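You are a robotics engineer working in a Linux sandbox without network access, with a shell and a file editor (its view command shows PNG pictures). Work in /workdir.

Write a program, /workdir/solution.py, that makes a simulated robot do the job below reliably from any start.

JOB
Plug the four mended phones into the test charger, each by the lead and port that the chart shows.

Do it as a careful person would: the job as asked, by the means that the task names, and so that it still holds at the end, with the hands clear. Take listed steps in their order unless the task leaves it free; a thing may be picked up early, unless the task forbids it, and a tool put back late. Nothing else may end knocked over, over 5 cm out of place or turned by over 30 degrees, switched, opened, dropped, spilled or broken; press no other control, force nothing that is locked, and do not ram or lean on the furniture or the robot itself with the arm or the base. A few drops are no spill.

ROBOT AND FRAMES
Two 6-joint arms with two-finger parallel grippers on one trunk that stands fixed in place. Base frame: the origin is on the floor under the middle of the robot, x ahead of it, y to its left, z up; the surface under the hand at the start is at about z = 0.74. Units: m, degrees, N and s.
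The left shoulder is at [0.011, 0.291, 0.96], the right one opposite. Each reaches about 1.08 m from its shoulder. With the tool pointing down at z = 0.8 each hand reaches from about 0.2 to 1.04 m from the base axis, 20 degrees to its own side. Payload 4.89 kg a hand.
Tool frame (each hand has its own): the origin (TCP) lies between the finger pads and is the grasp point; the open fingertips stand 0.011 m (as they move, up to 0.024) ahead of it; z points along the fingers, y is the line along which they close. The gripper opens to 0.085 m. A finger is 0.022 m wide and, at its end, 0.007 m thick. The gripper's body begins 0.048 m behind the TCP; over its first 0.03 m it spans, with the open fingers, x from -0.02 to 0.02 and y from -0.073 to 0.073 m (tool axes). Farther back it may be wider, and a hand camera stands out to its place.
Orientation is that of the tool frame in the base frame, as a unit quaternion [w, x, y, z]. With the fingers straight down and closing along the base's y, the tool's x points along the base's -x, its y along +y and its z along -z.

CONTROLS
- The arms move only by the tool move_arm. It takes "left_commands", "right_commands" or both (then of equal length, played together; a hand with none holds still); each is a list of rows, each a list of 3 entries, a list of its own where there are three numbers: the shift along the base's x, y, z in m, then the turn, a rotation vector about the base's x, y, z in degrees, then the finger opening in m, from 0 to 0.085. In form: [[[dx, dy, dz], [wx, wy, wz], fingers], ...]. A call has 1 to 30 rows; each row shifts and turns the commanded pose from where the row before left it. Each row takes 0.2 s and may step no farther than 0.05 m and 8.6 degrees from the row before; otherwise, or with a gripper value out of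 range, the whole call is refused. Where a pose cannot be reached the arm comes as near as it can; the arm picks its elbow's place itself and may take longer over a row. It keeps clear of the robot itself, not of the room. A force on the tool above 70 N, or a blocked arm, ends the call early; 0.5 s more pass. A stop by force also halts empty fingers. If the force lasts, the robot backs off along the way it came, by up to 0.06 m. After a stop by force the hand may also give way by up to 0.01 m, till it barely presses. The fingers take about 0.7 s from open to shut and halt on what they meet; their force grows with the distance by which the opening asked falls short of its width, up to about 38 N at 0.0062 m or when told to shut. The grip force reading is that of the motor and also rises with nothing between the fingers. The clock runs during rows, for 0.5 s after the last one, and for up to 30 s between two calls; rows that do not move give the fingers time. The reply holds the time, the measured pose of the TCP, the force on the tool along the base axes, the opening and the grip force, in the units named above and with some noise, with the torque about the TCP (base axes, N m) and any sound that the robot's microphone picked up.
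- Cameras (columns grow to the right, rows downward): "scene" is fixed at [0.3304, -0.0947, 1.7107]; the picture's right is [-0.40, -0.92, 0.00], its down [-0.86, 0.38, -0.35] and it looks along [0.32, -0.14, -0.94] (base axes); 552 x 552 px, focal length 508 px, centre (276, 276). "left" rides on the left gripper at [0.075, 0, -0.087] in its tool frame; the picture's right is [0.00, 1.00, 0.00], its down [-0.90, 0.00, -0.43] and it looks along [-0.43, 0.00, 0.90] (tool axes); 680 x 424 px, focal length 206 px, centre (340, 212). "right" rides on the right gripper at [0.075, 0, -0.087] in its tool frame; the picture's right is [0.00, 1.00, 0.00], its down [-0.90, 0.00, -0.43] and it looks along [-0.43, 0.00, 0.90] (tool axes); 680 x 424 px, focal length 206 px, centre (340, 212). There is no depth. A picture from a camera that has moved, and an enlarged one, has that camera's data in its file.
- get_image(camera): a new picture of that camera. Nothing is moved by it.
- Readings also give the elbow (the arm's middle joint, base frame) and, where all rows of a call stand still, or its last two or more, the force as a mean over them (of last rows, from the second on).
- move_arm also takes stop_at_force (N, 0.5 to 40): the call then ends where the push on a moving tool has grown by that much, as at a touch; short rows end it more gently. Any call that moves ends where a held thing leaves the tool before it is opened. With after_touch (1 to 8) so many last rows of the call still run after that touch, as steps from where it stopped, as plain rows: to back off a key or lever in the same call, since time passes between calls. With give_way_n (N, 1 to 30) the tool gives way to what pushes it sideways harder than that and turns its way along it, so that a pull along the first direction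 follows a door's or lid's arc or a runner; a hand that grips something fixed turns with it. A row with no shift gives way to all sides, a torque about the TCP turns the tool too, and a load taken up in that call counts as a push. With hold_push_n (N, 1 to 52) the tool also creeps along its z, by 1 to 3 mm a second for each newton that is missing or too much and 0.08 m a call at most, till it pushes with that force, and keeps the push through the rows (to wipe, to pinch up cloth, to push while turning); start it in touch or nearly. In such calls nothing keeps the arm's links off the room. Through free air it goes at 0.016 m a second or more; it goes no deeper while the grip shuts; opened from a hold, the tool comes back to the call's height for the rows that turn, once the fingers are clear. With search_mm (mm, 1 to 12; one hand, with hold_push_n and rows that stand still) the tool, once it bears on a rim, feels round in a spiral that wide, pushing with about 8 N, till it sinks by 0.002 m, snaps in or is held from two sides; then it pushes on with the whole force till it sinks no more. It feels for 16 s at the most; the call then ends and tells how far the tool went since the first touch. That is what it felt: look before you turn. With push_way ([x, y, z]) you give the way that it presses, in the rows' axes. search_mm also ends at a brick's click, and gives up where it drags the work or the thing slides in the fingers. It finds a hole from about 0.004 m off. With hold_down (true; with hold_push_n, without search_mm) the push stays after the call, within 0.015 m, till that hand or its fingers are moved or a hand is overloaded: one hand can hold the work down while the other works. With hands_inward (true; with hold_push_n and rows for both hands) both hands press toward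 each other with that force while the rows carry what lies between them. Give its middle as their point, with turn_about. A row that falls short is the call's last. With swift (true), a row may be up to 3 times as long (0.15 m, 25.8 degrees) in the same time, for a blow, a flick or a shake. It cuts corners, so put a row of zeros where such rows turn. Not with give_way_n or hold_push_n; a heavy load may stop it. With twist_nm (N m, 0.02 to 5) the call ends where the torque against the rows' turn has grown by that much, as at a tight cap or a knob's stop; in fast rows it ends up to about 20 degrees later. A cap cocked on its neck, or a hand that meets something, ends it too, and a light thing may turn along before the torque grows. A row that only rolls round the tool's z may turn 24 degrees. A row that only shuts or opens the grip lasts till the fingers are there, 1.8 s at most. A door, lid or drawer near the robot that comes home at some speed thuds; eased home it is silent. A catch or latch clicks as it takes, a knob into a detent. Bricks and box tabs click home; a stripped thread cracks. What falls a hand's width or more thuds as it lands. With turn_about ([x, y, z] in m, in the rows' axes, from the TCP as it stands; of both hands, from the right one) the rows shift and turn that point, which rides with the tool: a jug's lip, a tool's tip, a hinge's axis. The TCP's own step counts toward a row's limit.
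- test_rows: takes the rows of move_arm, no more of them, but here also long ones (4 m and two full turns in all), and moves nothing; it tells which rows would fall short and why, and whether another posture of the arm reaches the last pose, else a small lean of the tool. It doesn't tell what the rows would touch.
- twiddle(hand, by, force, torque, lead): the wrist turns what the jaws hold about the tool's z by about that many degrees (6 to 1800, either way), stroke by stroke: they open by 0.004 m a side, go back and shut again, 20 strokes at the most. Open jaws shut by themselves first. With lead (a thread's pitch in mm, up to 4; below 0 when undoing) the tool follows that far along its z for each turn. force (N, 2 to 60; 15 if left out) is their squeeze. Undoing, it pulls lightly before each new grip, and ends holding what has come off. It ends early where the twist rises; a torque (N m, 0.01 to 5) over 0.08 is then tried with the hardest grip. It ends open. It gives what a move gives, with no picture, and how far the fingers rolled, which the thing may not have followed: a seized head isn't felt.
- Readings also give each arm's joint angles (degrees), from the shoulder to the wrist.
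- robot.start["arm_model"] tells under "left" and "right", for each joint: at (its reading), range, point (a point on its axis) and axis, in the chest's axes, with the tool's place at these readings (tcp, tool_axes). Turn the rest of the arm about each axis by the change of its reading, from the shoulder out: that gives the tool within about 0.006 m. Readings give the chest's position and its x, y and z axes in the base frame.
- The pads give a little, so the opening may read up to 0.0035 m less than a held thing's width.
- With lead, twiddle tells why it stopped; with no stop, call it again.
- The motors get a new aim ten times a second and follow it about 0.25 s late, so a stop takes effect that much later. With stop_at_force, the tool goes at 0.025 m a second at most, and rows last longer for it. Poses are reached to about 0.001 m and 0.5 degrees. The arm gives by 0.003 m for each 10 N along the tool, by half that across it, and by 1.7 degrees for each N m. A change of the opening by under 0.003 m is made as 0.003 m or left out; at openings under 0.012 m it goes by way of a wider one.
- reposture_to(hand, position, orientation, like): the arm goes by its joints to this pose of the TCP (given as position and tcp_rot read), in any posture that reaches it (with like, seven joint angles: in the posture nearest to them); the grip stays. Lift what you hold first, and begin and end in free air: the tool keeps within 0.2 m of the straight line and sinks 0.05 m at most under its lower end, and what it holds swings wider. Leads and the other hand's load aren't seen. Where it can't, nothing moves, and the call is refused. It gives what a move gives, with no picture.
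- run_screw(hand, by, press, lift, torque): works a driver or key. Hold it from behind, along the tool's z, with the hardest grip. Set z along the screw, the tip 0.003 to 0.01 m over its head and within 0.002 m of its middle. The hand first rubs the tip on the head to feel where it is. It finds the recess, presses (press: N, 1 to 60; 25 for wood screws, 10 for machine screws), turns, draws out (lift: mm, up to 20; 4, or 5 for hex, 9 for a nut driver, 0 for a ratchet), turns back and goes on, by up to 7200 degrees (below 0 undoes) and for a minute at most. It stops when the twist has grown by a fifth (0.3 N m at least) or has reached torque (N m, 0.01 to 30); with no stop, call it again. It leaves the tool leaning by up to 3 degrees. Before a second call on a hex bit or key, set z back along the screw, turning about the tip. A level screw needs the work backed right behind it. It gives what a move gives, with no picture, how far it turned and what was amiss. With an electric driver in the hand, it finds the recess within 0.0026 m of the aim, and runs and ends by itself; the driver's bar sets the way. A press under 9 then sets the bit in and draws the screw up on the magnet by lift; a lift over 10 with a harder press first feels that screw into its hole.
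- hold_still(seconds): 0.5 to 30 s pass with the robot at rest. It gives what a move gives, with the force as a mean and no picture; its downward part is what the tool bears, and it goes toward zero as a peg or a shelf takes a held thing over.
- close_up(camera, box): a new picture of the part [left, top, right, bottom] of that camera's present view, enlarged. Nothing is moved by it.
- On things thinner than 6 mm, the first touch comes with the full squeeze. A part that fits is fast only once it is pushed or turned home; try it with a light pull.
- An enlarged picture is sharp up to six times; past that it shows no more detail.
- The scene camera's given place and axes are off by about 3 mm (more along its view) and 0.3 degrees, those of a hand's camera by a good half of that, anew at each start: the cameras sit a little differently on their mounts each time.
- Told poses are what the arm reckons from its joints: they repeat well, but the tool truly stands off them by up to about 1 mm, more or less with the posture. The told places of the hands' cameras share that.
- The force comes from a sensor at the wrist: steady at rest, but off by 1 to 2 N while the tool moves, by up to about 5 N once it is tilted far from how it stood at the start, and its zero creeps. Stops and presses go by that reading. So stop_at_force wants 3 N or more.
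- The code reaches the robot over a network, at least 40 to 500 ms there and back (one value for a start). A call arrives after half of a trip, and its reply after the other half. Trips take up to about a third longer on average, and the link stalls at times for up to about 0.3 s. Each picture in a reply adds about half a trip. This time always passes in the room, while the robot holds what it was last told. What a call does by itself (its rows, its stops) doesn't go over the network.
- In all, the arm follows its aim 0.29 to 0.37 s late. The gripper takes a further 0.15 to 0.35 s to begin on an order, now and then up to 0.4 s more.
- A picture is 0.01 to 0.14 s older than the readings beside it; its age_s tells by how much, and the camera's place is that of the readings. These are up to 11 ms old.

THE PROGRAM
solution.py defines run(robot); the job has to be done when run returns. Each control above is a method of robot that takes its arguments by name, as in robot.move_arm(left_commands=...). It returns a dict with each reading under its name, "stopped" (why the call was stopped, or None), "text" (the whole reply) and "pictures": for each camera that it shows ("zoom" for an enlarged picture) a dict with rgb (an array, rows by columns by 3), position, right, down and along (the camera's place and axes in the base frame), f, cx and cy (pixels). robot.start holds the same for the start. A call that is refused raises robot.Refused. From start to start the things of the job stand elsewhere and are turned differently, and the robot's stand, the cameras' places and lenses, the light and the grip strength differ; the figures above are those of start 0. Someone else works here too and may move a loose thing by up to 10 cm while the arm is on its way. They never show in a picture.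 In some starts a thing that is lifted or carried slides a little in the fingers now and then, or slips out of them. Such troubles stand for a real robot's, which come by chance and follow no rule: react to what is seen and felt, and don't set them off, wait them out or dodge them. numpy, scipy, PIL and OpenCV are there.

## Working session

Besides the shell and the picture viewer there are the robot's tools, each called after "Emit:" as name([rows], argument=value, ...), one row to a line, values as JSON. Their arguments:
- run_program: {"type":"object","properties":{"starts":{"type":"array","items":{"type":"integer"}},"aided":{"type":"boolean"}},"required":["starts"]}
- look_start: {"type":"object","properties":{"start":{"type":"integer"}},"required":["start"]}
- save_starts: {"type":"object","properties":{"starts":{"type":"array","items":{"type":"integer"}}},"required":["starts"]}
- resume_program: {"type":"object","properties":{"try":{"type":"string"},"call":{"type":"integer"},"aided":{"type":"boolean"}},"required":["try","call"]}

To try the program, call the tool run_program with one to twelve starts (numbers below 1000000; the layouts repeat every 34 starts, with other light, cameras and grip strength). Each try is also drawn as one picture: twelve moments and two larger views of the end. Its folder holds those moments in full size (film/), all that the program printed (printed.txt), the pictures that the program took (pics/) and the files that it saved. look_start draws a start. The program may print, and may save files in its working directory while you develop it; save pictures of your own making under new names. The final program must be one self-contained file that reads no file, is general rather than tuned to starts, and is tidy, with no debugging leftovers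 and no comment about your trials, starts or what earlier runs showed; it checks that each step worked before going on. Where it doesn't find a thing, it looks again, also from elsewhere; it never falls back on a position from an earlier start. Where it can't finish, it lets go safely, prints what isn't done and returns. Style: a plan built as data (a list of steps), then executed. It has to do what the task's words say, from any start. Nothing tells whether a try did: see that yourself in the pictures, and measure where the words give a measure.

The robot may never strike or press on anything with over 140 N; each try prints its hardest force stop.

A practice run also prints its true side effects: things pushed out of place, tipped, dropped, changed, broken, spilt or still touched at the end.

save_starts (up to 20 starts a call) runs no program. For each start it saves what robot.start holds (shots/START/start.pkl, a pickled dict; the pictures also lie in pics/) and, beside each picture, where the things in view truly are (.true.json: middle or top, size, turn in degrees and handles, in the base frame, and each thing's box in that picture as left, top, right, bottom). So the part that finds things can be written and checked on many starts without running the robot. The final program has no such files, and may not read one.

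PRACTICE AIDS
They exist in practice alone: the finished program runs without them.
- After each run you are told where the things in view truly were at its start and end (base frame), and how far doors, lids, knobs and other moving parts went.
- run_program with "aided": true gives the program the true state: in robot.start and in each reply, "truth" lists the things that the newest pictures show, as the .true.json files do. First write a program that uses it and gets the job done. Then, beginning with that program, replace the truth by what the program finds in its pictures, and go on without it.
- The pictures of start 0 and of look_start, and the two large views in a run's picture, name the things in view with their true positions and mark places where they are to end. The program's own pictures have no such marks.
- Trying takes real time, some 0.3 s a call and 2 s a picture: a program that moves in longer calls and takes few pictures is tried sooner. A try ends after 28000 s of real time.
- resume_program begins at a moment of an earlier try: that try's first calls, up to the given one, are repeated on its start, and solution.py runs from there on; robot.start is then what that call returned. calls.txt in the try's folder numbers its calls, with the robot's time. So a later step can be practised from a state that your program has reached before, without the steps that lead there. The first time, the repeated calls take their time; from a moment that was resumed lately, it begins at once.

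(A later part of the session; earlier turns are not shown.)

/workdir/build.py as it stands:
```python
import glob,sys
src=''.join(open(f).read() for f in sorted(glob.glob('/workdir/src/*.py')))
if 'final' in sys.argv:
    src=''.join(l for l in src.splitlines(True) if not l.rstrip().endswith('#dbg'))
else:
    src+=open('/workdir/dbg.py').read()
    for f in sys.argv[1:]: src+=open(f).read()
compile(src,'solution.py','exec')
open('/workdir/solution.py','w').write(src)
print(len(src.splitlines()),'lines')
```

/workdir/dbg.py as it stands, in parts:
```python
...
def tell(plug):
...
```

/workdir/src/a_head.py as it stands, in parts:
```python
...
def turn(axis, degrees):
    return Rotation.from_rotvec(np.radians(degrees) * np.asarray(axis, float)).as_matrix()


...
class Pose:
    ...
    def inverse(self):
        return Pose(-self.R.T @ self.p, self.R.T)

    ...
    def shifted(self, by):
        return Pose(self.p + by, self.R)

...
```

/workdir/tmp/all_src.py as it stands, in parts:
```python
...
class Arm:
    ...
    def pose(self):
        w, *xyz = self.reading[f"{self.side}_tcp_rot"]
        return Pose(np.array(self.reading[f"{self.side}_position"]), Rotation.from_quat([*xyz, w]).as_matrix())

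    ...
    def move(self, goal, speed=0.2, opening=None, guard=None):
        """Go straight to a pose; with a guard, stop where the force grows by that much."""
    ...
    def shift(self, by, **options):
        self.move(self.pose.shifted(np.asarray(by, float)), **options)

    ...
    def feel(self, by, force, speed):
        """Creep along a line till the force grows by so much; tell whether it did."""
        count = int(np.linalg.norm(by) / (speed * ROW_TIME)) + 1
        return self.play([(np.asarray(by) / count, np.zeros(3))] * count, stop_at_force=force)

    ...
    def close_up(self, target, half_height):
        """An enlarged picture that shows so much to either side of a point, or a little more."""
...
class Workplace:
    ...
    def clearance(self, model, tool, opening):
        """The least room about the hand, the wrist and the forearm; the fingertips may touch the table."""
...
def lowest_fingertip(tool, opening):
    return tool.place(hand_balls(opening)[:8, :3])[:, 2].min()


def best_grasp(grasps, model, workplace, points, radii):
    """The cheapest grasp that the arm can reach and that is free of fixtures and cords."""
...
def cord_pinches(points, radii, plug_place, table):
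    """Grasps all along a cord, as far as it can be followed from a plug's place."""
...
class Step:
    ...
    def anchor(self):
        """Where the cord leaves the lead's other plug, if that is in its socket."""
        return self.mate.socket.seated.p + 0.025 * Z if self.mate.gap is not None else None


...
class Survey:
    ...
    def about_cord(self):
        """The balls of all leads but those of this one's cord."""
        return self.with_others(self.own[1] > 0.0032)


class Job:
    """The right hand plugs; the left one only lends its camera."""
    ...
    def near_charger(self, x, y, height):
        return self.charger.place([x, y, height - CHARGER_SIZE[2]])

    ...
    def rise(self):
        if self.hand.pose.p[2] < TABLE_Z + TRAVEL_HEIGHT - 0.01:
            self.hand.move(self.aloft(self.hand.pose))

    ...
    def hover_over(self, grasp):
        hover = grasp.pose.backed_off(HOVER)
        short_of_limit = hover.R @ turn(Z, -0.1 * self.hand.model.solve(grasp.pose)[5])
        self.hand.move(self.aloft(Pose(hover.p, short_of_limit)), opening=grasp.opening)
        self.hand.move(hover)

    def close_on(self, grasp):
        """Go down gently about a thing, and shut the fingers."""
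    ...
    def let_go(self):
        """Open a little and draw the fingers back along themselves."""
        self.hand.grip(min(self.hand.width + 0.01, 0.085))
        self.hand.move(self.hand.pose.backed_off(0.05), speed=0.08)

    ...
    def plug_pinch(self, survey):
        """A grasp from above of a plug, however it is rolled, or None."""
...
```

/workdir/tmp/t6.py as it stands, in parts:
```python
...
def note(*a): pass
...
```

```bash
cd /workdir && cat src/d_leads.py; cat dbg.py; cat mkresume.py; cat tmp/exp.py
```

```text
# ---------------------------------------------------------------- leads and plugs

@dataclass
class Plug:
    """A plug as seen; misfit is the share of its outline that the pictures contradict."""
    shape: PlugShape
    pose: Pose
    misfit: float

    @property
    def roll(self):
        """By how many degrees, from -90 to 90, it is rolled about its length out of lying flat."""
        _, across, up = self.pose.R[:, 1] @ level_frame(self.pose.p, self.pose.R[:, 0]).R
        return (np.degrees(np.arctan2(up, across)) + 90) % 180 - 90

    @property  #dbg
    def tip(self):  #dbg
        return self.pose.place([self.shape.body[0] / 2 + self.shape.tip[0], 0, 0])  #dbg


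def crossings(own, others, pixel_size):
    """In how many places the pixels of other leads cut those of one lead in two."""
    labels, _ = ndimage.label(own, np.ones((3, 3)))
    own = own & (np.bincount(labels.ravel()) * pixel_size ** 2 > 1.5e-5)[labels]
    bridges = cv2.dilate(others.astype(np.uint8), disc(2)) & cv2.dilate(own.astype(np.uint8), disc(0.009 / pixel_size))
    pieces, joined = (ndimage.label(mask, np.ones((3, 3)))[0][own] for mask in (own, own | (bridges > 0)))
    return len(set(pieces)) - len(set(joined))


def thickness_map(view, colour, pixel_size):
    """For each pixel, how many pixels it lies inside the lead's outline, also where another lead covers it."""
    closed = cv2.morphologyEx(view.masks[colour].astype(np.uint8), cv2.MORPH_CLOSE, disc(0.005 / pixel_size))
    whole = view.masks[colour] | (closed > 0) & view.other_leads(colour)
    whole = cv2.morphologyEx(whole.astype(np.uint8), cv2.MORPH_CLOSE, disc(1))
    return cv2.distanceTransform(whole, cv2.DIST_L2, cv2.DIST_MASK_PRECISE)


def lead_points(views, colour, focus):
    """Points along a lead's middle, each with the radius of the ball that fits there in all views."""
    maps = [thickness_map(view, colour, view.pixel_size(focus)) for view in views]
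    heights = np.arange(TABLE_Z, TABLE_Z + 0.25, 0.0015)
    found = []
    for view, thickness in zip(views, maps):
        ridge = (thickness >= ndimage.maximum_filter(thickness, 3) - 0.5) & (thickness > 1)
        pixels = np.argwhere(ridge)[:, ::-1]
        pixels = pixels[::1 + len(pixels) // 1500]
        if len(pixels) == 0:
            return np.zeros((0, 3)), np.zeros(0)
        rays = view.rays(pixels)
        along = view.camera.p + rays[:, None] * ((heights - view.camera.p[2]) / rays[:, 2:])[..., None]
        radii = np.array([other.sample(inside, along) * other.pixel_size(along) for other, inside in zip(views, maps)])
        best = np.argmax(radii.min(axis=0) + 0.1 * radii.mean(axis=0), axis=1)
        index = np.arange(len(pixels))
        found.append(np.column_stack([along[index, best], radii.min(axis=0)[index, best]]))
    found = np.vstack(found)
    found = found[found[:, 3] > 0.0009]
    found = found[cKDTree(found[:, :3]).query_ball_point(found[:, :3], 0.0028, return_length=True) > 3]
    found = found[np.argsort(-found[:, 3])]
    found = found[np.unique(np.round(found[:, :3] / 0.0015), axis=0, return_index=True)[1]]
    return found[:, :3], found[:, 3]


def thick_spots(points, radii):
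    """The middles of the places where a lead is thick enough to be a plug, the thickest first."""
    spots = []
    for index in np.argsort(-radii):
        if radii[index] < 0.003:
            break
        if all(np.linalg.norm(points[index] - spot) > 0.016 for spot in spots):
            near = (np.linalg.norm(points - points[index], axis=1) < 0.012) & (radii > 0.8 * radii[index])
            spots.append(points[near].mean(axis=0))
    return spots


def lengths_along(points, start):
    """How far along a lead each of its points is from the one nearest to start; small gaps are bridged."""
    tree = cKDTree(points)
    return dijkstra(tree.sparse_distance_matrix(tree, 0.012).tocsr(), indices=tree.query(start)[1])


def ray_gaps(origin, rays, half, rounding):
    """By how much rays miss a rounded box, all in the box's frame; negative where they hit it."""
    core = np.asarray(half) - rounding
    gaps = [(np.abs(origin[j] * rays[:, k] - origin[k] * rays[:, j]) - core[j] * np.abs(rays[:, k])
             - core[k] * np.abs(rays[:, j])) / (np.hypot(rays[:, j], rays[:, k]) + 1e-9)
            for j, k in ((1, 2), (2, 0), (0, 1))]
    return np.max(gaps, axis=0) - rounding


def outline_gaps(shape, pose, view, rays):
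    """By how much a view's rays miss the coloured part of a plug: its body and its sleeve."""
    origin, rays = pose.local(view.camera.p), rays @ pose.R
    body = ray_gaps(origin, rays, np.divide(shape.body, 2), shape.rounding)
    sleeve = ray_gaps(origin + shape.body[0] / 2 * X, rays, (shape.sleeve + 0.001, 0.0025, 0.0025), 0.0024)
    return np.minimum(body, sleeve)


def plug_pixels(view, colour, shape, pose, stray):
    """A view's rays about a plug, and how far each shows the lead's colour.

    Left out are hidden rays, and those of a cord that runs on farther than stray from the plug.
    """
    size = view.pixel_size(pose.p)
    stride = max(1, int(0.0004 / size))
    offsets = stride * np.arange(-round(0.028 / size / stride), round(0.028 / size / stride) + 1)
    pixels = np.stack(np.meshgrid(offsets, offsets), axis=-1) + view.project(pose.p).round().astype(int)
    within = np.clip(pixels, 0, np.array(view.rgb.shape[1::-1]) - 1)
    columns, rows = within[..., 0], within[..., 1]
    rays = view.rays(pixels.reshape(-1, 2))
    share = cv2.GaussianBlur(view.masks[colour].astype(np.float32), (0, 0), 0.7 * stride)[rows, columns]
    cord = (share > 0.5) & (outline_gaps(shape, pose, view, rays).reshape(share.shape) > stray)
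    cord = ndimage.distance_transform_edt(~cord) * size * stride < stray + 0.001 if cord.any() else cord
    others = cv2.dilate(view.other_leads(colour).astype(np.uint8), disc(1))[rows, columns] > 0
    seen = (np.all(within == pixels, axis=-1) & ~others & ~(cord & (share > 0.1))).ravel()
    blinds = list(view.blinds)
    if pose.local(view.camera.p)[0] > shape.body[0] / 2:
        blinds.append(Box(pose.shifted(pose.R[:, 0] * (shape.body[0] + shape.tip[0]) / 2), np.array(shape.tip)))
    for box in blinds:
        seen &= ray_gaps(box.pose.local(view.camera.p), rays @ box.pose.R, box.size / 2, 0) > 0.0005
    return rays[seen], share.ravel()[seen]


def outline_misfit(views, colour, shape, pose):
    """The share of a plug's outline that each view contradicts; nan where it is hidden."""
    shares = []
    for view in views:
        rays, share = plug_pixels(view, colour, shape, pose, stray=np.inf)
        gaps = outline_gaps(shape, pose, view, rays)
        inside, near = gaps < 0, gaps < 0.0025
        shares.append(np.sum((inside != (share > 0.5)) & near) / inside.sum() if inside.sum() > 40 else np.nan)
    return np.array(shares)


def fit_plug(views, colour, shape, guess, bands=(0.005, 0.002, 0.001), freedom=LOOSE, table=0.0):
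    """Move a plug from a guessed pose till its outline agrees with all views, but not into the table."""
    change = np.zeros(6)
    for band in bands:
        pose, samples = guess.nudged(change), []
        for view in views:
            rays, share = plug_pixels(view, colour, shape, pose, stray=band + 0.0007)
            near = np.flatnonzero(np.abs(outline_gaps(shape, pose, view, rays)) < band + view.pixel_size(pose.p))
            near = near[::1 + len(near) // 1200]
            samples.append((view, rays[near], share[near], max(band / 6, 0.5 * view.pixel_size(pose.p))))

        def misses(change):
            moved = guess.nudged(change)
            sunk = table - 0.0004 - moved.p[2] + np.abs(moved.R[2]) @ shape.body / 2
            return np.concatenate([change / freedom, [max(sunk, 0) / 0.0002], *(
                expit(-outline_gaps(shape, moved, view, rays) / soft) - share for view, rays, share, soft in samples)])

        change = least_squares(misses, change, x_scale=np.minimum(freedom, 5), max_nfev=15, ftol=1e-4).x
    pose = guess.nudged(change)
    misfits = outline_misfit(views, colour, shape, pose)
    return Plug(shape, pose, float(np.nanmean(misfits)) if np.isfinite(misfits).any() else 1.0)


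def plug_at(views, colour, shape, points, spot, table):
    """The plug of this shape that best explains a thick spot of a lead."""
    distance = np.linalg.norm(points - spot, axis=1)
    axis = np.linalg.svd(points[distance < 0.022] - spot, full_matrices=False)[2][0]
    behind = (points[(distance > 0.014) & (distance < 0.03)] - spot) @ axis
    axis = -axis if np.sum(np.sign(behind)) > 0 else axis
    guesses = [level_frame(spot, way * axis) @ Pose(np.zeros(3), turn(X, roll))
               for way, roll in ((1, 0), (1, 40), (1, -40), (1, 90), (-1, 0))]
    rough = [fit_plug(views, colour, shape, guess, bands=(0.005,), table=table) for guess in guesses]
    rough.sort(key=lambda plug: plug.misfit)
    return min((fit_plug(views, colour, shape, plug.pose, bands=(0.002, 0.001), table=table) for plug in rough[:3]),
               key=lambda plug: plug.misfit)



# ---- debug helpers
import pickle, time as _time
np.set_printoptions(precision=4, suppress=True, linewidth=200)
_D = {"n": 0, "truth": {}}
def note(*a):
    with open("log.txt", "a") as f: print(*a, file=f)
def clock(arm): return arm.reading["time"], round(_time.process_time()), _D.get("calls")
def _slim(o):
    if isinstance(o, View):
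        return dict(view=True, rgb=np.clip(o.rgb, 0, 255).astype(np.uint8), cam=(o.camera.p, o.camera.R), f=o.f, centre=o.centre,
                    blinds=[(b.pose.p, b.pose.R, b.size) for b in o.blinds])
    if isinstance(o, Pose): return dict(pose=True, p=o.p, R=o.R)
    if isinstance(o, (list, tuple)): return [_slim(x) for x in o]
    return o
def keep(name, obj):
    _D["n"] += 1
    pickle.dump((_slim(obj), dict(_D["truth"])), open(f"k{_D['n']:03d}_{name}.pkl", "wb")); note("  kept", _D["n"], name)
def tell(plug):
    R = plug.pose.R
    s = f"{plug.shape.name} p{plug.pose.p} head {heading_of(R[:,0]):.0f} pitch {np.degrees(np.arcsin(R[2,0])):.0f} roll {plug.roll:.0f}"
    ts = [t for n, t in _D["truth"].items() if n.endswith("plug")]
    if ts:
        t = min(ts, key=lambda t: np.linalg.norm(np.array(t["centre"]) - plug.pose.p))
        c = plug.pose.place([0.001 if plug.shape is WIDE else -0.00075, 0, 0])
        s += f" | {t['name']} err {(1000*(c-t['centre'])).round(1)}"
    return s
def draw(view, colour, plug, size=300):
    im = np.ascontiguousarray(np.clip(view.rgb, 0, 255).astype(np.uint8)[:, :, ::-1])
    c = view.project(plug.pose.p); h = 0.04 / view.pixel_size(plug.pose.p); k = size / (2 * h)
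    M = np.array([[k, 0, size / 2 - k * c[0]], [0, k, size / 2 - k * c[1]]])
    im = cv2.warpAffine(im, M, (size, size), flags=cv2.INTER_CUBIC)
    px = np.stack(np.meshgrid(np.arange(size), np.arange(size)), -1).reshape(-1, 2)
    g = outline_gaps(plug.shape, plug.pose, view, view.rays((px - size / 2) / k + c)).reshape(size, size)
    cs, _ = cv2.findContours((g < 0).astype(np.uint8), cv2.RETR_LIST, cv2.CHAIN_APPROX_NONE)
    cv2.drawContours(im, cs, -1, (0, 255, 0), 1)
    cv2.circle(im, tuple(((view.project(plug.tip) - c) * k + size / 2).astype(int).tolist()), 2, (255, 0, 255), -1)
    return im
def show(name, views, colour, plug):
    _D["n"] += 1
    cv2.imwrite(f"s{_D['n']:03d}_{name}.png", np.hstack([draw(v, colour, plug) for v in views]))
import signal, faulthandler
def _bark(*a): raise RuntimeError("watchdog: computing for too long")
class watched:
    CAP = 3300
    def __init__(s, robot):
        s._r = robot; s.start = robot.start; s.Refused = robot.Refused; s._see(robot.start); _D["calls"] = 0; s._t0 = _time.time(); s._hang = open('hang.txt', 'w')
        try: signal.signal(signal.SIGVTALRM, _bark); s._sig = True
        except ValueError: s._sig = False
        s._arm()
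    def _arm(s):
        if s._sig: signal.setitimer(signal.ITIMER_VIRTUAL, 90)
        faulthandler.dump_traceback_later(900, exit=True, file=s._hang)
    def _see(s, r):
        t = r.get("truth")
        if t:
            for x in (t if isinstance(t, list) else t["things"]): _D["truth"][x["name"]] = x
        return r
    def __getattr__(s, n):
        def call(**k):
            _D["calls"] += 1
            if _time.time() - s._t0 > s.CAP: raise RuntimeError("watchdog: real time is up")
            s._arm()
            return s._see(getattr(s._r, n)(**k))
        return call
import sys,subprocess,re
name,leads=sys.argv[1:3]; n=int(name.split('start')[1])%34
log=''.join(l for l in open(f'runs/{name}/log.txt').read().split('STEP')[0])
import pickle
st=pickle.load(open(f'shots/{n}/start.pkl','rb'))
import numpy as np
p0={k:dict(v) for k,v in st['pictures'].items()}
import json
for k in p0:
    p0[k].update({a:b for a,b in json.load(open(f'runs/{name}/pics/000_{k}.json')).items()}); p0[k]['rgb']=np.zeros(p0[k]['rgb'].shape,np.uint8)
st['pictures']=p0
import zlib
open('tmp/res_gen.py','w').write(open('tmp/resume.py').read()+f"\nimport zlib\nRESUME={(name,leads)!r}\nLOG={log!r}\nSTART=zlib.decompress({zlib.compress(pickle.dumps(st))!r})\n")
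subprocess.run(['python3','build.py','tmp/res_gen.py'])
if len(sys.argv)>3: subprocess.run(['python3','build.py','tmp/res_gen.py']+sys.argv[3:])

def _carry_out(self, plan):
    step = [s for s in plan if not s.done][0]
    table = self.workplace.table
    def tool_for(place, hold, t, height):
        tool = place @ Pose(np.zeros(3), turn(X, t)) @ hold.inverse()
        return tool.shifted(Z * (table + height - lowest_fingertip(tool, 0.018)))
    for k, (over, t, height, dwell) in enumerate(VARIANTS + [(0, 0, 0, 0)]):
        step.tries = 1
        survey = self.survey(step, self.near_charger(-0.19, 0, 0), 0.12)
        note("RESULT", tell(survey.plug))
        if not t or abs(survey.plug.roll) < 25: return
        grasp = self.plug_pinch(survey)
        self.hover_over(grasp); self.close_on(grasp)
        hold = self.hand.pose.inverse() @ grasp.part
        place = Pose(self.near_charger(-0.19, -0.02, 0), turn(Z, 215))
        self.hand.shift(0.04 * Z)
        if over:
            self.hand.move(tool_for(place, hold, -30, 0.11))
            p = tool_for(place, hold, over, 0.11); note("clear", self.workplace.clearance(self.hand.model, p, 0.008), self.hand.model.solve(p))
            self.hand.move(p)
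            if dwell: self.hand.robot.hold_still(seconds=dwell)
        p = tool_for(place, hold, t, height); note("clear", self.workplace.clearance(self.hand.model, p, 0.018))
        self.hand.move(p.shifted(0.03 * Z)); self.hand.move(p, speed=0.05, guard=5)
        if dwell and not over: self.hand.robot.hold_still(seconds=dwell)
        self.let_go(); self.rise()
Job.carry_out = _carry_out
VARIANTS = [(0, -52, 0.001, 25)] * 2
```

```bash
cd /workdir && sed -i 's/^VARIANTS = .*/VARIANTS = [(0, -52, 0.001, 0)] * 3/' tmp/exp.py && python3 mkresume.py 015_start31 red tmp/exp.py && cat tmp/resume.py
```

```text
1644 lines
1672 lines

def run(robot):
    import re, os
    name, upto = open('/workdir/tmp/resume_from.txt').read().split() if False else RESUME
    log = LOG
    start = dict(pickle.loads(START)); start.update({k: v for k, v in robot.start.items() if k != 'pictures'})
    first = dict(pickle.loads(START))
    robot = watched(robot); robot.start = first
    job = Job(robot)
    for arm in (job.hand, job.watcher): arm.reading = start; arm.opening = min(arm.width, 0.085)
    array = np.array
    c, yaw, phones, mount = eval(re.search(r"fixture (\(array.*?\]\)\))", log, re.S).group(1))
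    job.charger = Pose(c, turn(Z, yaw)); job.phones = dict(zip(("white", "pink", "black", "green"), phones))
    job.workplace = Workplace(job.charger, phones); job.hand.calibration.mount = mount
    job.hand.calibration.gains = colour_gains(job.overview(), job.charger)
    job.watcher.calibration.gains = colour_gains(job.watcher.picture(), job.charger)
    job.find_fixture = lambda: None
    job.find_chart = lambda: [(1, 'yellow', 'pink'), (2, 'blue', 'white'), (3, 'orange', 'green'), (4, 'red', 'black')]
    plan = job.make_plan()
    vec = lambda t: np.array([float(x) for x in t.split()]) / 1000
    for step in plan:
        s = step.socket
        s.shifts["left"] = sum(vec(t) for t in re.findall(r"\[(.*?)\]", re.search(f"sight left {s.name}(.*)", log).group(1)))
        s.shifts["right"] = sum([vec(t) for t in re.findall(r"\[(.*?)\]", re.search(f"sight right {s.name}(.*)", log).group(1))], np.zeros(3))
        step.tries = 1
    job.review(plan)
    for step in plan: step.tries = int(step.done)
    job.sight_sockets = lambda sockets: None
    job.carry_out([s for s in plan if s.lead in upto.split(',') or s.done])
    note("END", [str(s) for s in plan if not s.done])
```

Emit:
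resume_program(try="015_start31", call=489, aided=true)

```text
start 31: the program ran to its end; ended at 1201 s after 34 calls; force stops 0; side effects: none; picture: runs/023_start31/film.png
truly, at the start (base frame, m): yellow lead middle [0.638, -0.065, 0.742]; wide yellow plug middle [0.739, -0.07, 0.744], turned -105.0 degrees; slim yellow plug middle [0.725, -0.117, 0.744], turned -107.0 degrees; blue lead middle [0.604, -0.211, 0.742]; wide blue plug middle [0.706, -0.212, 0.744], turned -105.0 degrees; slim blue plug middle [0.693, -0.261, 0.744], turned -105.0 degrees; orange lead middle [0.731, -0.42, 0.742]; wide orange plug middle [0.817, -0.366, 0.744], turned -72.0 degrees; slim orange plug middle [0.832, -0.413, 0.744], turned -72.0 degrees; red lead middle [0.588, -0.001, 0.743]; wide red plug middle [0.689, 0.033, 0.744], turned -80.0 degrees; slim red plug middle [0.677, 0.009, 0.744], turned -68.0 degrees; minus contact middle [0.656, 0.169, 0.755], turned -90.0 degrees; bridge contact middle [0.656, 0.121, 0.755], turned -90.0 degrees; bridge contact middle [0.722, 0.169, 0.755], turned -90.0 degrees; plus contact middle [0.722, 0.121, 0.755], turned -90.0 degrees
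truly, at the end (base frame, m): yellow lead middle [0.876, -0.068, 0.867]; wide yellow plug middle [0.826, -0.099, 0.789], turned 90.0 degrees; slim yellow plug middle [0.903, -0.124, 0.899], turned 90.0 degrees; blue lead middle [0.85, -0.053, 0.854]; wide blue plug middle [0.826, -0.143, 0.788], turned 90.0 degrees; slim blue plug middle [0.903, -0.042, 0.899], turned 90.0 degrees; orange lead middle [0.857, -0.267, 0.849]; wide orange plug middle [0.826, -0.187, 0.789], turned 89.0 degrees; slim orange plug middle [0.903, -0.288, 0.899], turned 91.0 degrees; red lead middle [0.775, -0.171, 0.79]; wide red plug middle [0.826, -0.231, 0.789], turned 91.0 degrees; slim red plug middle [0.636, -0.18, 0.747], turned 82.0 degrees; green phone middle [0.903, -0.288, 0.816], turned -90.0 degrees; black phone middle [0.903, -0.206, 0.816], turned -90.0 degrees; pink phone middle [0.903, -0.124, 0.816], turned -90.0 degrees; white phone middle [0.903, -0.042, 0.816], turned -90.0 degrees
```

```bash
cd /workdir && grep -v "spot\|kept" runs/023_start31/log.txt
```

```text
review ['the red lead into the black phone']
review ['the red lead into the black phone']
RESULT slim p[ 0.6255 -0.244   0.7484] head -174 pitch -8 roll 83 | slim red plug err [ 0.2  1.1 -0.5]
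  closed 0.0081 [ 0.4 -0.   0.3]
clear 0.008017510937172177
RESULT slim p[ 0.6356 -0.1796  0.7468] head 172 pitch 0 roll 15 | slim red plug err [ 0.3  0.3 -0.3]
END ['the red lead into the black phone']
```

```bash
cd /workdir && ls runs | tail -10; for r in runs/01[6-9]_* runs/02[0-2]_*; do echo == $r; grep -v "kept\|covered\|review" $r/log.txt | grep "RESULT\|lay_pose\|spot 0.[012]\|STEP\|clear" | cut -c1-150 | head -24; done
```

```text
015_start8
015_start9
016_start7
017_start7
018_start31
019_start31
020_start31
021_start31
022_start31
023_start31
== runs/016_start7
== runs/017_start7
== runs/018_start31
STEP the red lead into the black phone 0 (1162.8, 3, 17)
  spot 0.13 1.0 slim p[ 0.6255 -0.2442  0.7483] head -174 pitch -8 roll 82 | slim red plug err [ 0.3  0.9 -0.6]
  spot 0.13 1.0 slim p[ 0.6254 -0.2443  0.7486] head -174 pitch -8 roll 80 | slim red plug err [ 0.1  0.8 -0.3]
  lay_pose [-0.217 -0.104 -0.036] 130 -52
STEP the red lead into the black phone 1 (1238.3, 7, 51)
  spot 0.12 1.0 slim p[ 0.6221 -0.2432  0.7498] head -174 pitch -18 roll -87 | slim red plug err [-0.2  0.9  0.1]
  spot 0.1 1.0 slim p[ 0.622  -0.2432  0.7497] head -175 pitch -18 roll -90 | slim red plug err [-0.3  0.9 -0. ]
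  spot 0.13 1.0 slim p[ 0.623  -0.2431  0.75  ] head -175 pitch -19 roll -89 | slim red plug err [0.7 1.  0.2]
  lay_pose [-0.207  0.009 -0.036] 160 52
STEP the red lead into the black phone 2 (1315.2, 11, 85)
  spot 0.1 1.0 slim p[ 0.6183 -0.1607  0.7507] head 150 pitch -16 roll -88 | slim red plug err [0.9 1.  0.9]
  spot 0.09 1.0 slim p[ 0.6179 -0.1608  0.7502] head 150 pitch -18 roll -89 | slim red plug err [0.5 0.9 0.4]
  lay_pose [-0.217 -0.104 -0.036] 130 -52
STEP the red lead into the black phone 3 (1392.3, 14, 119)
  spot 0.13 1.0 slim p[ 0.6205 -0.2498  0.7502] head -172 pitch -21 roll -89 | slim red plug err [ 0.2  0.3 -0.5]
  spot 0.13 1.0 slim p[ 0.6206 -0.2498  0.7501] head -172 pitch -20 roll -86 | slim red plug err [ 0.3  0.3 -0.7]
  lay_pose [-0.207  0.009 -0.036] 160 52
STEP the red lead into the black phone 4 (1469.0, 17, 153)
  spot 0.1 1.0 slim p[ 0.6185 -0.1618  0.7513] head 150 pitch -24 roll -87 | slim red plug err [0.1 0.9 0.6]
  spot 0.1 1.0 slim p[ 0.6183 -0.1616  0.751 ] head 150 pitch -24 roll -88 | slim red plug err [-0.1  1.   0.3]
  lay_pose [-0.217 -0.104 -0.036] 130 -52
STEP the red lead into the black phone 5 (1546.2, 20, 187)
  spot 0.1 1.0 slim p[ 0.6464 -0.2487  0.7458] head 176 pitch -0 roll 15 | slim red plug err [ 0.2  0.3 -0.2]
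  spot 0.09 1.0 slim p[ 0.6462 -0.2484  0.7457] head 176 pitch -0 roll 12 | slim red plug err [-0.1  0.5 -0.3]
== runs/019_start31
STEP the red lead into the black phone 0 (1163.5, 3, 17)
  spot 0.15 1.0 slim p[ 0.6255 -0.2442  0.7482] head -173 pitch -7 roll 83 | slim red plug err [ 0.2  0.9 -0.7]
  spot 0.13 1.0 slim p[ 0.6254 -0.2442  0.7484] head -174 pitch -8 roll 81 | slim red plug err [ 0.1  0.9 -0.5]
  lay_pose [-0.187 -0.099 -0.036] -120 -52
STEP the red lead into the black phone 1 (1230.0, 7, 51)
  spot 0.13 1.0 slim p[ 0.6348 -0.2516  0.7483] head -167 pitch -9 roll -89 | slim red plug err [ 0.5  0.6 -0.5]
  spot 0.11 1.0 slim p[ 0.6347 -0.2514  0.7483] head -167 pitch -9 roll 89 | slim red plug err [ 0.4  0.8 -0.5]
  lay_pose [-0.187 -0.033 -0.036] 120 52
STEP the red lead into the black phone 2 (1295.3, 11, 85)
  spot 0.1 1.0 slim p[ 0.6328 -0.2054  0.749 ] head 145 pitch -9 roll -89 | slim red plug err [0.4 0.2 0.1]
  spot 0.09 1.0 slim p[ 0.6326 -0.2056  0.7487] head 145 pitch -10 roll -89 | slim red plug err [ 0.2  0.  -0.2]
  lay_pose [-0.187 -0.099 -0.036] -120 -52
STEP the red lead into the black phone 3 (1360.8, 15, 119)
  spot 0.11 1.0 slim p[ 0.637  -0.2535  0.7481] head -170 pitch -3 roll 57 | slim red plug err [-0.3  0.6  0.2]
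  spot 0.1 1.0 slim p[ 0.6369 -0.2532  0.7481] head -170 pitch -3 roll 60 | slim red plug err [-0.4  0.9  0.2]
  lay_pose [-0.187 -0.033 -0.036] 120 52
STEP the red lead into the black phone 4 (1426.6, 19, 153)
  spot 0.11 1.0 slim p[ 0.6339 -0.2022  0.7504] head 152 pitch -13 roll -61 | slim red plug err [0.6 0.4 0.6]
  spot 0.1 1.0 slim p[ 0.6338 -0.202   0.7501] head 152 pitch -13 roll -60 | slim red plug err [0.4 0.7 0.3]
  lay_pose [-0.187 -0.099 -0.036] -120 -52
STEP the red lead into the black phone 5 (1493.2, 23, 187)
  spot 0.1 1.0 slim p[ 0.6372 -0.2555  0.7482] head -166 pitch -3 roll 60 | slim red plug err [-0.1  0.7  0.2]
  spot 0.1 1.0 slim p[ 0.6372 -0.2555  0.7483] head -166 pitch -4 roll 63 | slim red plug err [-0.1  0.7  0.4]
  lay_pose [-0.187 -0.033 -0.036] 120 52
== runs/020_start31
  spot 0.14 1.0 slim p[ 0.6254 -0.244   0.7484] head -174 pitch -8 roll 84
RESULT slim p[ 0.6254 -0.244   0.7484] head -174 pitch -8 roll 84
clear 0.014392023384812658 [ -8.8586  65.5885  54.21    22.1091  43.9678 -95.4405]
clear 0.007915535775977254
  spot 0.1 1.0 slim p[ 0.6357 -0.1819  0.746 ] head 176 pitch 0 roll 8
RESULT slim p[ 0.6357 -0.1819  0.746 ] head 176 pitch 0 roll 8
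== runs/021_start31
  spot 0.13 1.0 slim p[ 0.6254 -0.244   0.7484] head -174 pitch -8 roll 84
RESULT slim p[ 0.6254 -0.244   0.7484] head -174 pitch -8 roll 84
clear 0.0016329349236061646
== runs/022_start31
  spot 0.13 1.0 slim p[ 0.6255 -0.2441  0.7485] head -174 pitch -8 roll 83
RESULT slim p[ 0.6255 -0.2441  0.7485] head -174 pitch -8 roll 83
clear 0.007988825471497039
  spot 0.09 1.0 slim p[ 0.636  -0.1804  0.7461] head 174 pitch 0 roll 12
RESULT slim p[ 0.636  -0.1804  0.7461] head 174 pitch 0 roll 12grep: runs/016_start7/log.txt: No such file or directory
grep: runs/017_start7/log.txt: No such file or directory
```

```bash
cd /workdir && cat > tmp/t15.py <<'EOF'
import re,glob,numpy as np
for f in sorted(glob.glob('runs/01[2-5]_start*/log.txt')):
    t=open(f).read()
    m=re.search(r"fixture \(array\(\[(.*?)\]",t)
    if not m: continue
    c=np.array([float(x) for x in m.group(1).split(',')])
    blocks=t.split('STEP')[1:]
    def plug(b):
        s=re.findall(r"spot (\S+) \S+ slim p\[(.*?)\] head (\S+) pitch (\S+) roll (\S+)",b)
        s=[x for x in s if float(x[0])<0.35]
        if not s: return None
        x=s[-1]; return np.array([float(v) for v in x[1].split()]),int(x[2]),int(x[3]),int(x[4])
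    for i,b in enumerate(blocks):
        h=b.split('\n')[0]
        if 'phone' not in h: continue
        lp=re.search(r"lay_pose \[(.*?)\] (\S+) (\S+)",b)
        if not lp or float(lp.group(3))==0: continue
        lead=h.split()[1]; n=['yellow','blue','orange','red'].index(lead)
        a=c+[0,0.066-0.044*n,0]
        nx=[bb for bb in blocks[i+1:] if bb.split('\n')[0].split()[1]==lead]
        p0=plug(b); p1=plug(nx[0]) if nx else None
        def d(p):
            if p is None: return '   none'
            v=p[0]-a; return f"dir {np.degrees(np.arctan2(v[1],v[0]))%360:4.0f} r {np.hypot(*v[:2]):.3f} head {p[1]%360:4d} pitch {p[2]:4d} roll {p[3]:4d}"
        v=np.array([float(x) for x in lp.group(1).split()])+c-a
        print(f.split('/')[1][:12].ljust(12),lead[:3],d(p0),f"| lay dir {np.degrees(np.arctan2(v[1],v[0]))%360:4.0f} r {np.hypot(*v[:2]):.2f} h {int(lp.group(2))%360} t {lp.group(3)} |",d(p1))
EOF
python3 tmp/t15.py
```

```text
015_start0   blu dir  174 r 0.135 head  206 pitch    0 roll   74 | lay dir  195 r 0.22 h 165 t -52 | dir  194 r 0.216 head  206 pitch    1 roll    3
015_start1   blu dir  177 r 0.132 head  210 pitch    0 roll  -90 | lay dir  200 r 0.22 h 230 t -52 | dir  200 r 0.212 head  217 pitch    0 roll    2
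015_start1   red dir  127 r 0.164 head  147 pitch  -24 roll  -90 | lay dir  190 r 0.22 h 130 t -52 | dir  186 r 0.168 head  175 pitch    0 roll   13
015_start10  blu dir  176 r 0.140 head  257 pitch  -17 roll   87 | lay dir  200 r 0.22 h 230 t -52 | dir  200 r 0.208 head  215 pitch    0 roll    2
015_start11  yel dir  169 r 0.109 head  200 pitch    0 roll   87 | lay dir  190 r 0.22 h 190 t -52 | dir  189 r 0.196 head  208 pitch    0 roll    2
015_start11  blu dir  175 r 0.137 head  206 pitch    0 roll   83 | lay dir  200 r 0.22 h 230 t -52 | dir  200 r 0.213 head  217 pitch    0 roll    2
015_start12  red dir  128 r 0.174 head  143 pitch  -22 roll  -90 | lay dir  190 r 0.22 h 130 t -52 | dir  188 r 0.212 head  180 pitch    1 roll   14
015_start2   blu dir  172 r 0.135 head  204 pitch    0 roll   75 | lay dir  200 r 0.22 h 230 t -52 | dir  200 r 0.213 head  216 pitch    0 roll    0
015_start2   red dir  124 r 0.185 head  134 pitch  -22 roll  -90 | lay dir  195 r 0.22 h 135 t -52 | dir  195 r 0.156 head  183 pitch    0 roll   17
015_start31  yel dir  177 r 0.111 head  203 pitch   -1 roll   51 | lay dir  190 r 0.22 h 190 t -52 | dir  189 r 0.196 head  208 pitch    0 roll    0
015_start31  blu dir  174 r 0.146 head  204 pitch    0 roll   81 | lay dir  200 r 0.22 h 230 t -52 | dir  200 r 0.213 head  217 pitch    0 roll    0
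015_start31  red dir  127 r 0.198 head  115 pitch   -6 roll  -89 | lay dir  190 r 0.22 h 130 t -52 | dir  184 r 0.202 head  186 pitch   -7 roll   83
015_start31  red dir  184 r 0.202 head  186 pitch   -7 roll   83 | lay dir  160 r 0.22 h 160 t 52 | dir  162 r 0.221 head  149 pitch  -13 roll  -90
015_start31  red dir  162 r 0.221 head  149 pitch  -13 roll  -90 | lay dir  190 r 0.22 h 130 t -52 | dir  183 r 0.204 head  182 pitch  -12 roll   85
015_start31  red dir  183 r 0.204 head  182 pitch  -12 roll   85 | lay dir  160 r 0.22 h 160 t 52 | dir  162 r 0.219 head  147 pitch  -13 roll  -88
015_start31  red dir  162 r 0.219 head  147 pitch  -13 roll  -88 | lay dir  190 r 0.22 h 130 t -52 | dir  185 r 0.208 head  184 pitch  -15 roll  -89
015_start31  red dir  185 r 0.208 head  184 pitch  -15 roll  -89 | lay dir  160 r 0.22 h 160 t 52 | dir  162 r 0.220 head  145 pitch  -14 roll   88
015_start31  red dir  162 r 0.220 head  145 pitch  -14 roll   88 | lay dir  190 r 0.22 h 130 t -52 | dir  185 r 0.205 head  182 pitch  -17 roll  -87
015_start31  red dir  185 r 0.205 head  182 pitch  -17 roll  -87 | lay dir  160 r 0.22 h 160 t 52 | dir  162 r 0.220 head  144 pitch  -15 roll  -89
015_start31  red dir  162 r 0.220 head  144 pitch  -15 roll  -89 | lay dir  190 r 0.22 h 130 t -52 | dir  185 r 0.206 head  183 pitch  -15 roll   90
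015_start31  red dir  185 r 0.206 head  183 pitch  -15 roll   90 | lay dir  160 r 0.22 h 160 t 52 |    none
015_start4   yel dir  177 r 0.117 head  202 pitch   -1 roll   44 | lay dir  185 r 0.22 h 185 t -52 | dir  184 r 0.195 head  204 pitch    0 roll    5
015_start4   blu dir  178 r 0.133 head  210 pitch    0 roll   78 | lay dir  200 r 0.22 h 230 t -52 | dir  200 r 0.213 head  217 pitch    0 roll    2
015_start6   blu dir  178 r 0.128 head  212 pitch    0 roll   86 | lay dir  200 r 0.22 h 230 t -52 | dir  201 r 0.212 head  218 pitch    0 roll    0
015_start7   yel dir  184 r 0.107 head  180 pitch    3 roll    1 | lay dir  190 r 0.22 h 190 t -52 | dir  196 r 0.198 head  235 pitch    1 roll   13
015_start9   yel dir  172 r 0.111 head  202 pitch    0 roll   86 | lay dir  200 r 0.19 h 200 t -52 | dir  199 r 0.180 head  212 pitch   -1 roll    8
015_start9   blu dir  178 r 0.129 head  211 pitch    0 roll   74 | lay dir  200 r 0.22 h 230 t -52 | dir  200 r 0.210 head  218 pitch    0 roll    0
015_start9   red dir  121 r 0.207 head  124 pitch  -23 roll  -81 | lay dir  180 r 0.22 h 150 t -52 | dir  175 r 0.195 head  194 pitch    0 roll   10
```

```bash
cd /workdir && grep -n "STEP" runs/015_start31/log.txt | head -30; grep -n "STEP" runs/015_start8/log.txt | head -40
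```

```text
23:STEP the yellow lead into port 1 0 (76.2, 5, 49)
40:STEP the yellow lead into the pink phone 0 (196.9, 16, 92)
52:STEP the yellow lead into the pink phone 1 (255.0, 21, 124)
63:STEP the yellow lead into the pink phone 2 (323.6, 24, 158)
76:STEP the blue lead into port 2 0 (418.1, 28, 200)
88:STEP the blue lead into the white phone 0 (521.8, 34, 236)
99:STEP the blue lead into the white phone 1 (593.2, 37, 270)
110:STEP the orange lead into port 3 0 (678.7, 40, 306)
122:STEP the orange lead into the green phone 0 (785.8, 45, 342)
135:STEP the red lead into port 4 0 (884.0, 49, 385)
146:STEP the red lead into port 4 1 (944.5, 56, 414)
162:STEP the red lead into the black phone 0 (1068.3, 67, 457)
173:STEP the red lead into the black phone 1 (1143.0, 70, 491)
184:STEP the red lead into the black phone 2 (1210.0, 75, 525)
195:STEP the red lead into the black phone 3 (1275.9, 79, 559)
206:STEP the red lead into the black phone 4 (1343.6, 84, 593)
217:STEP the red lead into the black phone 5 (1413.3, 89, 627)
229:STEP the red lead into the black phone 6 (1481.6, 95, 661)
241:STEP the red lead into the black phone 7 (1555.2, 100, 695)
253:STEP the red lead into the black phone 8 (1623.8, 104, 729)
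264:STEP the red lead into the black phone 9 (1689.4, 109, 763)
23:STEP the yellow lead into port 1 0 (73.6, 5, 49)
36:STEP the yellow lead into the pink phone 0 (178.2, 12, 85)
46:STEP the yellow lead into the pink phone 1 (224.1, 16, 110)
56:STEP the yellow lead into the pink phone 2 (262.7, 21, 133)
68:STEP the yellow lead into the pink phone 3 (300.6, 28, 156)
81:STEP the yellow lead into the pink phone 4 (341.8, 34, 179)
92:STEP the blue lead into port 2 0 (379.9, 39, 202)
105:STEP the blue lead into the white phone 0 (487.2, 44, 242)
119:STEP the orange lead into port 3 0 (587.4, 48, 288)
132:STEP the orange lead into the green phone 0 (696.7, 53, 328)
146:STEP the red lead into port 4 0 (797.5, 58, 374)
160:STEP the red lead into the black phone 0 (910.3, 64, 414)
177:STEP the yellow lead into the pink phone 5 (1010.3, 69, 460)
189:STEP the yellow lead into the pink phone 6 (1047.4, 75, 483)
202:STEP the yellow lead into the pink phone 7 (1087.5, 81, 506)
213:STEP the yellow lead into the pink phone 8 (1125.4, 85, 529)
227:STEP the red lead into port 4 1 (1162.2, 91, 552)
233:STEP the yellow lead into the pink phone 9 (1204.9, 92, 572)
```

```bash
cd /workdir && cat > tmp/exp.py <<'EOF'

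def _carry_out(self, plan):
    step = [s for s in plan if not s.done][0]
    table = self.workplace.table
    foot = Pose(np.r_[step.anchor[:2], table], self.charger.R @ turn(Z, 180))
    def tool_for(place, hold, t, height):
        tool = place @ Pose(np.zeros(3), turn(X, t)) @ hold.inverse()
        return tool.shifted(Z * (table + height - lowest_fingertip(tool, 0.018)))
    for k, (t, side, heading, reach) in enumerate(VARIANTS + [(0, 0, 0, 0)]):
        step.tries = 1
        survey = self.survey(step, self.near_charger(-0.19, -0.04, 0), 0.14)
        note("RESULT", tell(survey.plug))
        if not t or abs(survey.plug.roll) < 25: return
        grasp = self.plug_pinch(survey)
        self.hover_over(grasp); self.close_on(grasp)
        hold = self.hand.pose.inverse() @ grasp.part
        place = Pose(foot.place(reach * turn(Z, side) @ X), foot.R @ turn(Z, heading))
        self.hand.shift(0.04 * Z)
        p = tool_for(place, hold, t, 0.001); note("clear", self.workplace.clearance(self.hand.model, p, 0.018))
        self.hand.move(p.shifted(0.04 * Z)); self.hand.move(p.shifted(0.012 * Z));  self.hand.feel(-0.012 * Z, 4, 0.015)
        self.let_go(); self.rise()
Job.carry_out = _carry_out
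VARIANTS = [(-52, -30, 10, 0.195)] * 2
EOF
python3 mkresume.py 015_start31 red tmp/exp.py
```

```text
1644 lines
1667 lines
```

Emit:
resume_program(try="015_start31", call=489)

```text
start 31: the program ran to its end; ended at 1238 s after 53 calls; force stops 0; side effects: none; picture: runs/024_start31/film.png
truly, at the start (base frame, m): yellow lead middle [0.638, -0.065, 0.742]; wide yellow plug middle [0.739, -0.07, 0.744], turned -105.0 degrees; slim yellow plug middle [0.725, -0.117, 0.744], turned -107.0 degrees; blue lead middle [0.604, -0.211, 0.742]; wide blue plug middle [0.706, -0.212, 0.744], turned -105.0 degrees; slim blue plug middle [0.693, -0.261, 0.744], turned -105.0 degrees; orange lead middle [0.731, -0.42, 0.742]; wide orange plug middle [0.817, -0.366, 0.744], turned -72.0 degrees; slim orange plug middle [0.832, -0.413, 0.744], turned -72.0 degrees; red lead middle [0.588, -0.001, 0.743]; wide red plug middle [0.689, 0.033, 0.744], turned -80.0 degrees; slim red plug middle [0.677, 0.009, 0.744], turned -68.0 degrees; minus contact middle [0.656, 0.169, 0.755], turned -90.0 degrees; bridge contact middle [0.656, 0.121, 0.755], turned -90.0 degrees; bridge contact middle [0.722, 0.169, 0.755], turned -90.0 degrees; plus contact middle [0.722, 0.121, 0.755], turned -90.0 degrees
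truly, at the end (base frame, m): yellow lead middle [0.876, -0.068, 0.867]; wide yellow plug middle [0.826, -0.099, 0.789], turned 90.0 degrees; slim yellow plug middle [0.903, -0.124, 0.899], turned 90.0 degrees; blue lead middle [0.85, -0.053, 0.854]; wide blue plug middle [0.826, -0.143, 0.788], turned 90.0 degrees; slim blue plug middle [0.903, -0.042, 0.899], turned 90.0 degrees; orange lead middle [0.857, -0.267, 0.849]; wide orange plug middle [0.826, -0.187, 0.789], turned 89.0 degrees; slim orange plug middle [0.903, -0.288, 0.899], turned 91.0 degrees; red lead middle [0.773, -0.174, 0.788]; wide red plug middle [0.826, -0.231, 0.789], turned 91.0 degrees; slim red plug middle [0.634, -0.118, 0.748], turned -28.0 degrees; green phone middle [0.903, -0.288, 0.816], turned -90.0 degrees; black phone middle [0.903, -0.206, 0.816], turned -90.0 degrees; pink phone middle [0.903, -0.124, 0.816], turned -90.0 degrees; white phone middle [0.903, -0.042, 0.816], turned -90.0 degrees
```

```bash
cd /workdir; grep -v "spot\|kept\|review" runs/024_start31/log.txt; sed -i 's/^VARIANTS = .*/VARIANTS = [(-52, 28, 55, 0.195)] * 2/' tmp/exp.py && python3 mkresume.py 015_start31 red tmp/exp.py
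```

```text
RESULT slim p[ 0.6253 -0.2439  0.7483] head -174 pitch -8 roll 83
  closed 0.0081 [ 0.3  0.4 -0.8]
clear 0.007948940751064336
RESULT slim p[ 0.6345 -0.117   0.7489] head 150 pitch -9 roll -89
  closed 0.0081 [ 0.3 -0.2  0.4]
clear 0.007956863919949651
RESULT slim p[ 0.6342 -0.1172  0.7488] head 152 pitch -8 roll -89
END ['the red lead into the black phone']
1644 lines
1667 lines
```

Emit:
resume_program(try="015_start31", call=489)

```text
start 31: the program crashed; ended at 1182 s after 24 calls; force stops 0; side effects: charge red lead slim is still touched; picture: runs/025_start31/film.png
truly, at the start (base frame, m): yellow lead middle [0.638, -0.065, 0.742]; wide yellow plug middle [0.739, -0.07, 0.744], turned -105.0 degrees; slim yellow plug middle [0.725, -0.117, 0.744], turned -107.0 degrees; blue lead middle [0.604, -0.211, 0.742]; wide blue plug middle [0.706, -0.212, 0.744], turned -105.0 degrees; slim blue plug middle [0.693, -0.261, 0.744], turned -105.0 degrees; orange lead middle [0.731, -0.42, 0.742]; wide orange plug middle [0.817, -0.366, 0.744], turned -72.0 degrees; slim orange plug middle [0.832, -0.413, 0.744], turned -72.0 degrees; red lead middle [0.588, -0.001, 0.743]; wide red plug middle [0.689, 0.033, 0.744], turned -80.0 degrees; slim red plug middle [0.677, 0.009, 0.744], turned -68.0 degrees; minus contact middle [0.656, 0.169, 0.755], turned -90.0 degrees; bridge contact middle [0.656, 0.121, 0.755], turned -90.0 degrees; bridge contact middle [0.722, 0.169, 0.755], turned -90.0 degrees; plus contact middle [0.722, 0.121, 0.755], turned -90.0 degrees
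truly, at the end (base frame, m): yellow lead middle [0.876, -0.068, 0.867]; wide yellow plug middle [0.826, -0.099, 0.789], turned 90.0 degrees; slim yellow plug middle [0.903, -0.124, 0.899], turned 90.0 degrees; blue lead middle [0.85, -0.053, 0.854]; wide blue plug middle [0.826, -0.143, 0.788], turned 90.0 degrees; slim blue plug middle [0.903, -0.042, 0.899], turned 90.0 degrees; orange lead middle [0.857, -0.267, 0.849]; wide orange plug middle [0.826, -0.187, 0.789], turned 89.0 degrees; slim orange plug middle [0.903, -0.288, 0.899], turned 91.0 degrees; red lead middle [0.76, -0.216, 0.798]; wide red plug middle [0.826, -0.231, 0.789], turned 91.0 degrees; slim red plug middle [0.652, -0.317, 0.797], turned 136.0 degrees; green phone middle [0.903, -0.288, 0.816], turned -90.0 degrees; black phone middle [0.903, -0.206, 0.816], turned -90.0 degrees; pink phone middle [0.903, -0.124, 0.816], turned -90.0 degrees; white phone middle [0.903, -0.042, 0.816], turned -90.0 degrees
Traceback (most recent call last):
  File "solution.py", line 1638, in run
    job.carry_out([s for s in plan if s.lead in upto.split(',') or s.done])
    ~~~~~~~~~~~~~^^^^^^^^^^^^^^^^^^^^^^^^^^^^^^^^^^^^^^^^^^^^^^^^^^^^^^^^^^
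  File "solution.py", line 1664, in _carry_out
    self.hand.move(p.shifted(0.04 * Z)); self.hand.move(p.shifted(0.012 * Z));  self.hand.feel(-0.012 * Z, 4, 0.015)
    ~~~~~~~~~~~~~~^^^^^^^^^^^^^^^^^^^^^
  File "solution.py", line 744, in move
    raise Trouble(f"the {self.side} hand was held up on its way")
<run_path>.Trouble: the right hand was held up on its way
```

```bash
cd /workdir; grep -v "spot\|kept\|review" runs/025_start31/log.txt
```

```text
RESULT slim p[ 0.6255 -0.2441  0.7484] head -174 pitch -8 roll 82
  closed 0.0081 [-0.5 -0.3  0.6]
clear -0.012403383907860666
  arm None stopped in row 12 (right hand): the arm was blocked; the commanded pose is now the measured one
  short [ 0.6667 -0.3313  0.8089] [ 0.6644 -0.3259  0.8098] [-10.8  51.4  66.8  71.   72.8 -72. ]
```

```bash
cd /workdir && cat > tmp/exp.py <<'EOF'

def _carry_out(self, plan):
    step = [s for s in plan if not s.done][0]
    table = self.workplace.table
    foot = Pose(np.r_[step.anchor[:2], table], self.charger.R @ turn(Z, 180))
    def tool_for(place, hold, t, height):
        tool = place @ Pose(np.zeros(3), turn(X, t)) @ hold.inverse()
        return tool.shifted(Z * (table + height - lowest_fingertip(tool, 0.012)))
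    for k, (slant, t, side, heading, reach) in enumerate(VARIANTS + [(0, 0, 0, 0, 0)]):
        step.tries = 1
        survey = self.survey(step, self.near_charger(-0.19, -0.04, 0), 0.14)
        note("RESULT", tell(survey.plug))
        if not t or abs(survey.plug.roll) < 25: return
        gs = [g for g in cord_pinches(*survey.own, survey.plug.pose.p, table) if g.behind < 0.05]
        for g in gs:
            tool = g.part @ Pose(np.zeros(3), turn(X, slant)) @ g.part.inverse() @ g.pose
            rise = table - lowest_fingertip(tool, g.opening)
            g.pose = tool
            g.cost += 100 * (rise > 0)
        grasp = best_grasp(gs, self.hand.model, self.workplace, *survey.about_cord())
        note("grasp", grasp.behind, grasp.cost, grasp.part.p, lowest_fingertip(grasp.pose, grasp.opening) - table)
        if grasp.cost > 50: return
        self.hover_over(grasp); self.close_on(grasp)
        hold = self.hand.pose.inverse() @ grasp.part
        place = Pose(foot.place(reach * turn(Z, side) @ X), foot.R @ turn(Z, heading))
        place = place.shifted(-grasp.behind * place.R[:, 0])
        self.hand.shift(0.04 * Z)
        p = tool_for(place, hold, t, 0.001); clear = self.workplace.clearance(self.hand.model, p, 0.018); note("clear", clear)
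        if clear < 0.002: return
        self.hand.move(p.shifted(0.04 * Z)); self.hand.move(p.shifted(0.012 * Z));  self.hand.feel(-0.012 * Z, 4, 0.015)
        self.watcher.close_up(self.hand.pose.p, 0.06)
        self.let_go(); self.rise()
Job.carry_out = _carry_out
VARIANTS = [(40, -90, -30, 10, 0.195)] * 2
EOF
python3 mkresume.py 015_start31 red tmp/exp.py
```

```text
1644 lines
1678 lines
```

Emit:
resume_program(try="015_start31", call=489)

```text
start 31: the program ran to its end; ended at 1205 s after 37 calls; force stops 0; side effects: none; picture: runs/026_start31/film.png
truly, at the start (base frame, m): yellow lead middle [0.638, -0.065, 0.742]; wide yellow plug middle [0.739, -0.07, 0.744], turned -105.0 degrees; slim yellow plug middle [0.725, -0.117, 0.744], turned -107.0 degrees; blue lead middle [0.604, -0.211, 0.742]; wide blue plug middle [0.706, -0.212, 0.744], turned -105.0 degrees; slim blue plug middle [0.693, -0.261, 0.744], turned -105.0 degrees; orange lead middle [0.731, -0.42, 0.742]; wide orange plug middle [0.817, -0.366, 0.744], turned -72.0 degrees; slim orange plug middle [0.832, -0.413, 0.744], turned -72.0 degrees; red lead middle [0.588, -0.001, 0.743]; wide red plug middle [0.689, 0.033, 0.744], turned -80.0 degrees; slim red plug middle [0.677, 0.009, 0.744], turned -68.0 degrees; minus contact middle [0.656, 0.169, 0.755], turned -90.0 degrees; bridge contact middle [0.656, 0.121, 0.755], turned -90.0 degrees; bridge contact middle [0.722, 0.169, 0.755], turned -90.0 degrees; plus contact middle [0.722, 0.121, 0.755], turned -90.0 degrees
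truly, at the end (base frame, m): yellow lead middle [0.876, -0.068, 0.867]; wide yellow plug middle [0.826, -0.099, 0.789], turned 90.0 degrees; slim yellow plug middle [0.903, -0.124, 0.899], turned 90.0 degrees; blue lead middle [0.85, -0.053, 0.854]; wide blue plug middle [0.826, -0.143, 0.788], turned 90.0 degrees; slim blue plug middle [0.903, -0.042, 0.899], turned 90.0 degrees; orange lead middle [0.857, -0.267, 0.849]; wide orange plug middle [0.826, -0.187, 0.789], turned 89.0 degrees; slim orange plug middle [0.903, -0.288, 0.899], turned 91.0 degrees; red lead middle [0.778, -0.176, 0.79]; wide red plug middle [0.826, -0.231, 0.789], turned 91.0 degrees; slim red plug middle [0.654, -0.106, 0.746], turned -113.0 degrees; green phone middle [0.903, -0.288, 0.816], turned -90.0 degrees; black phone middle [0.903, -0.206, 0.816], turned -90.0 degrees; pink phone middle [0.903, -0.124, 0.816], turned -90.0 degrees; white phone middle [0.903, -0.042, 0.816], turned -90.0 degrees
```

```bash
cd /workdir; grep -v "spot\|kept\|review" runs/026_start31/log.txt; ls runs/026_start31/pics | tail
```

```text
RESULT slim p[ 0.6255 -0.2441  0.7484] head -174 pitch -8 roll 82
grasp 0.034 3.4364772827824943 [ 0.6575 -0.2423  0.7547] 0.00021373355135723138
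  closed 0.0023 [-0.2  0.7 -0.5]
clear 0.005919346898618836
RESULT slim p[ 0.654  -0.1046  0.7459] head 157 pitch -3 roll -12
END ['the red lead into the black phone']
563_zoom.json
563_zoom.png
574_zoom.json
574_zoom.png
579_zoom.json
579_zoom.png
582_zoom.json
582_zoom.png
584_zoom.json
584_zoom.png
```

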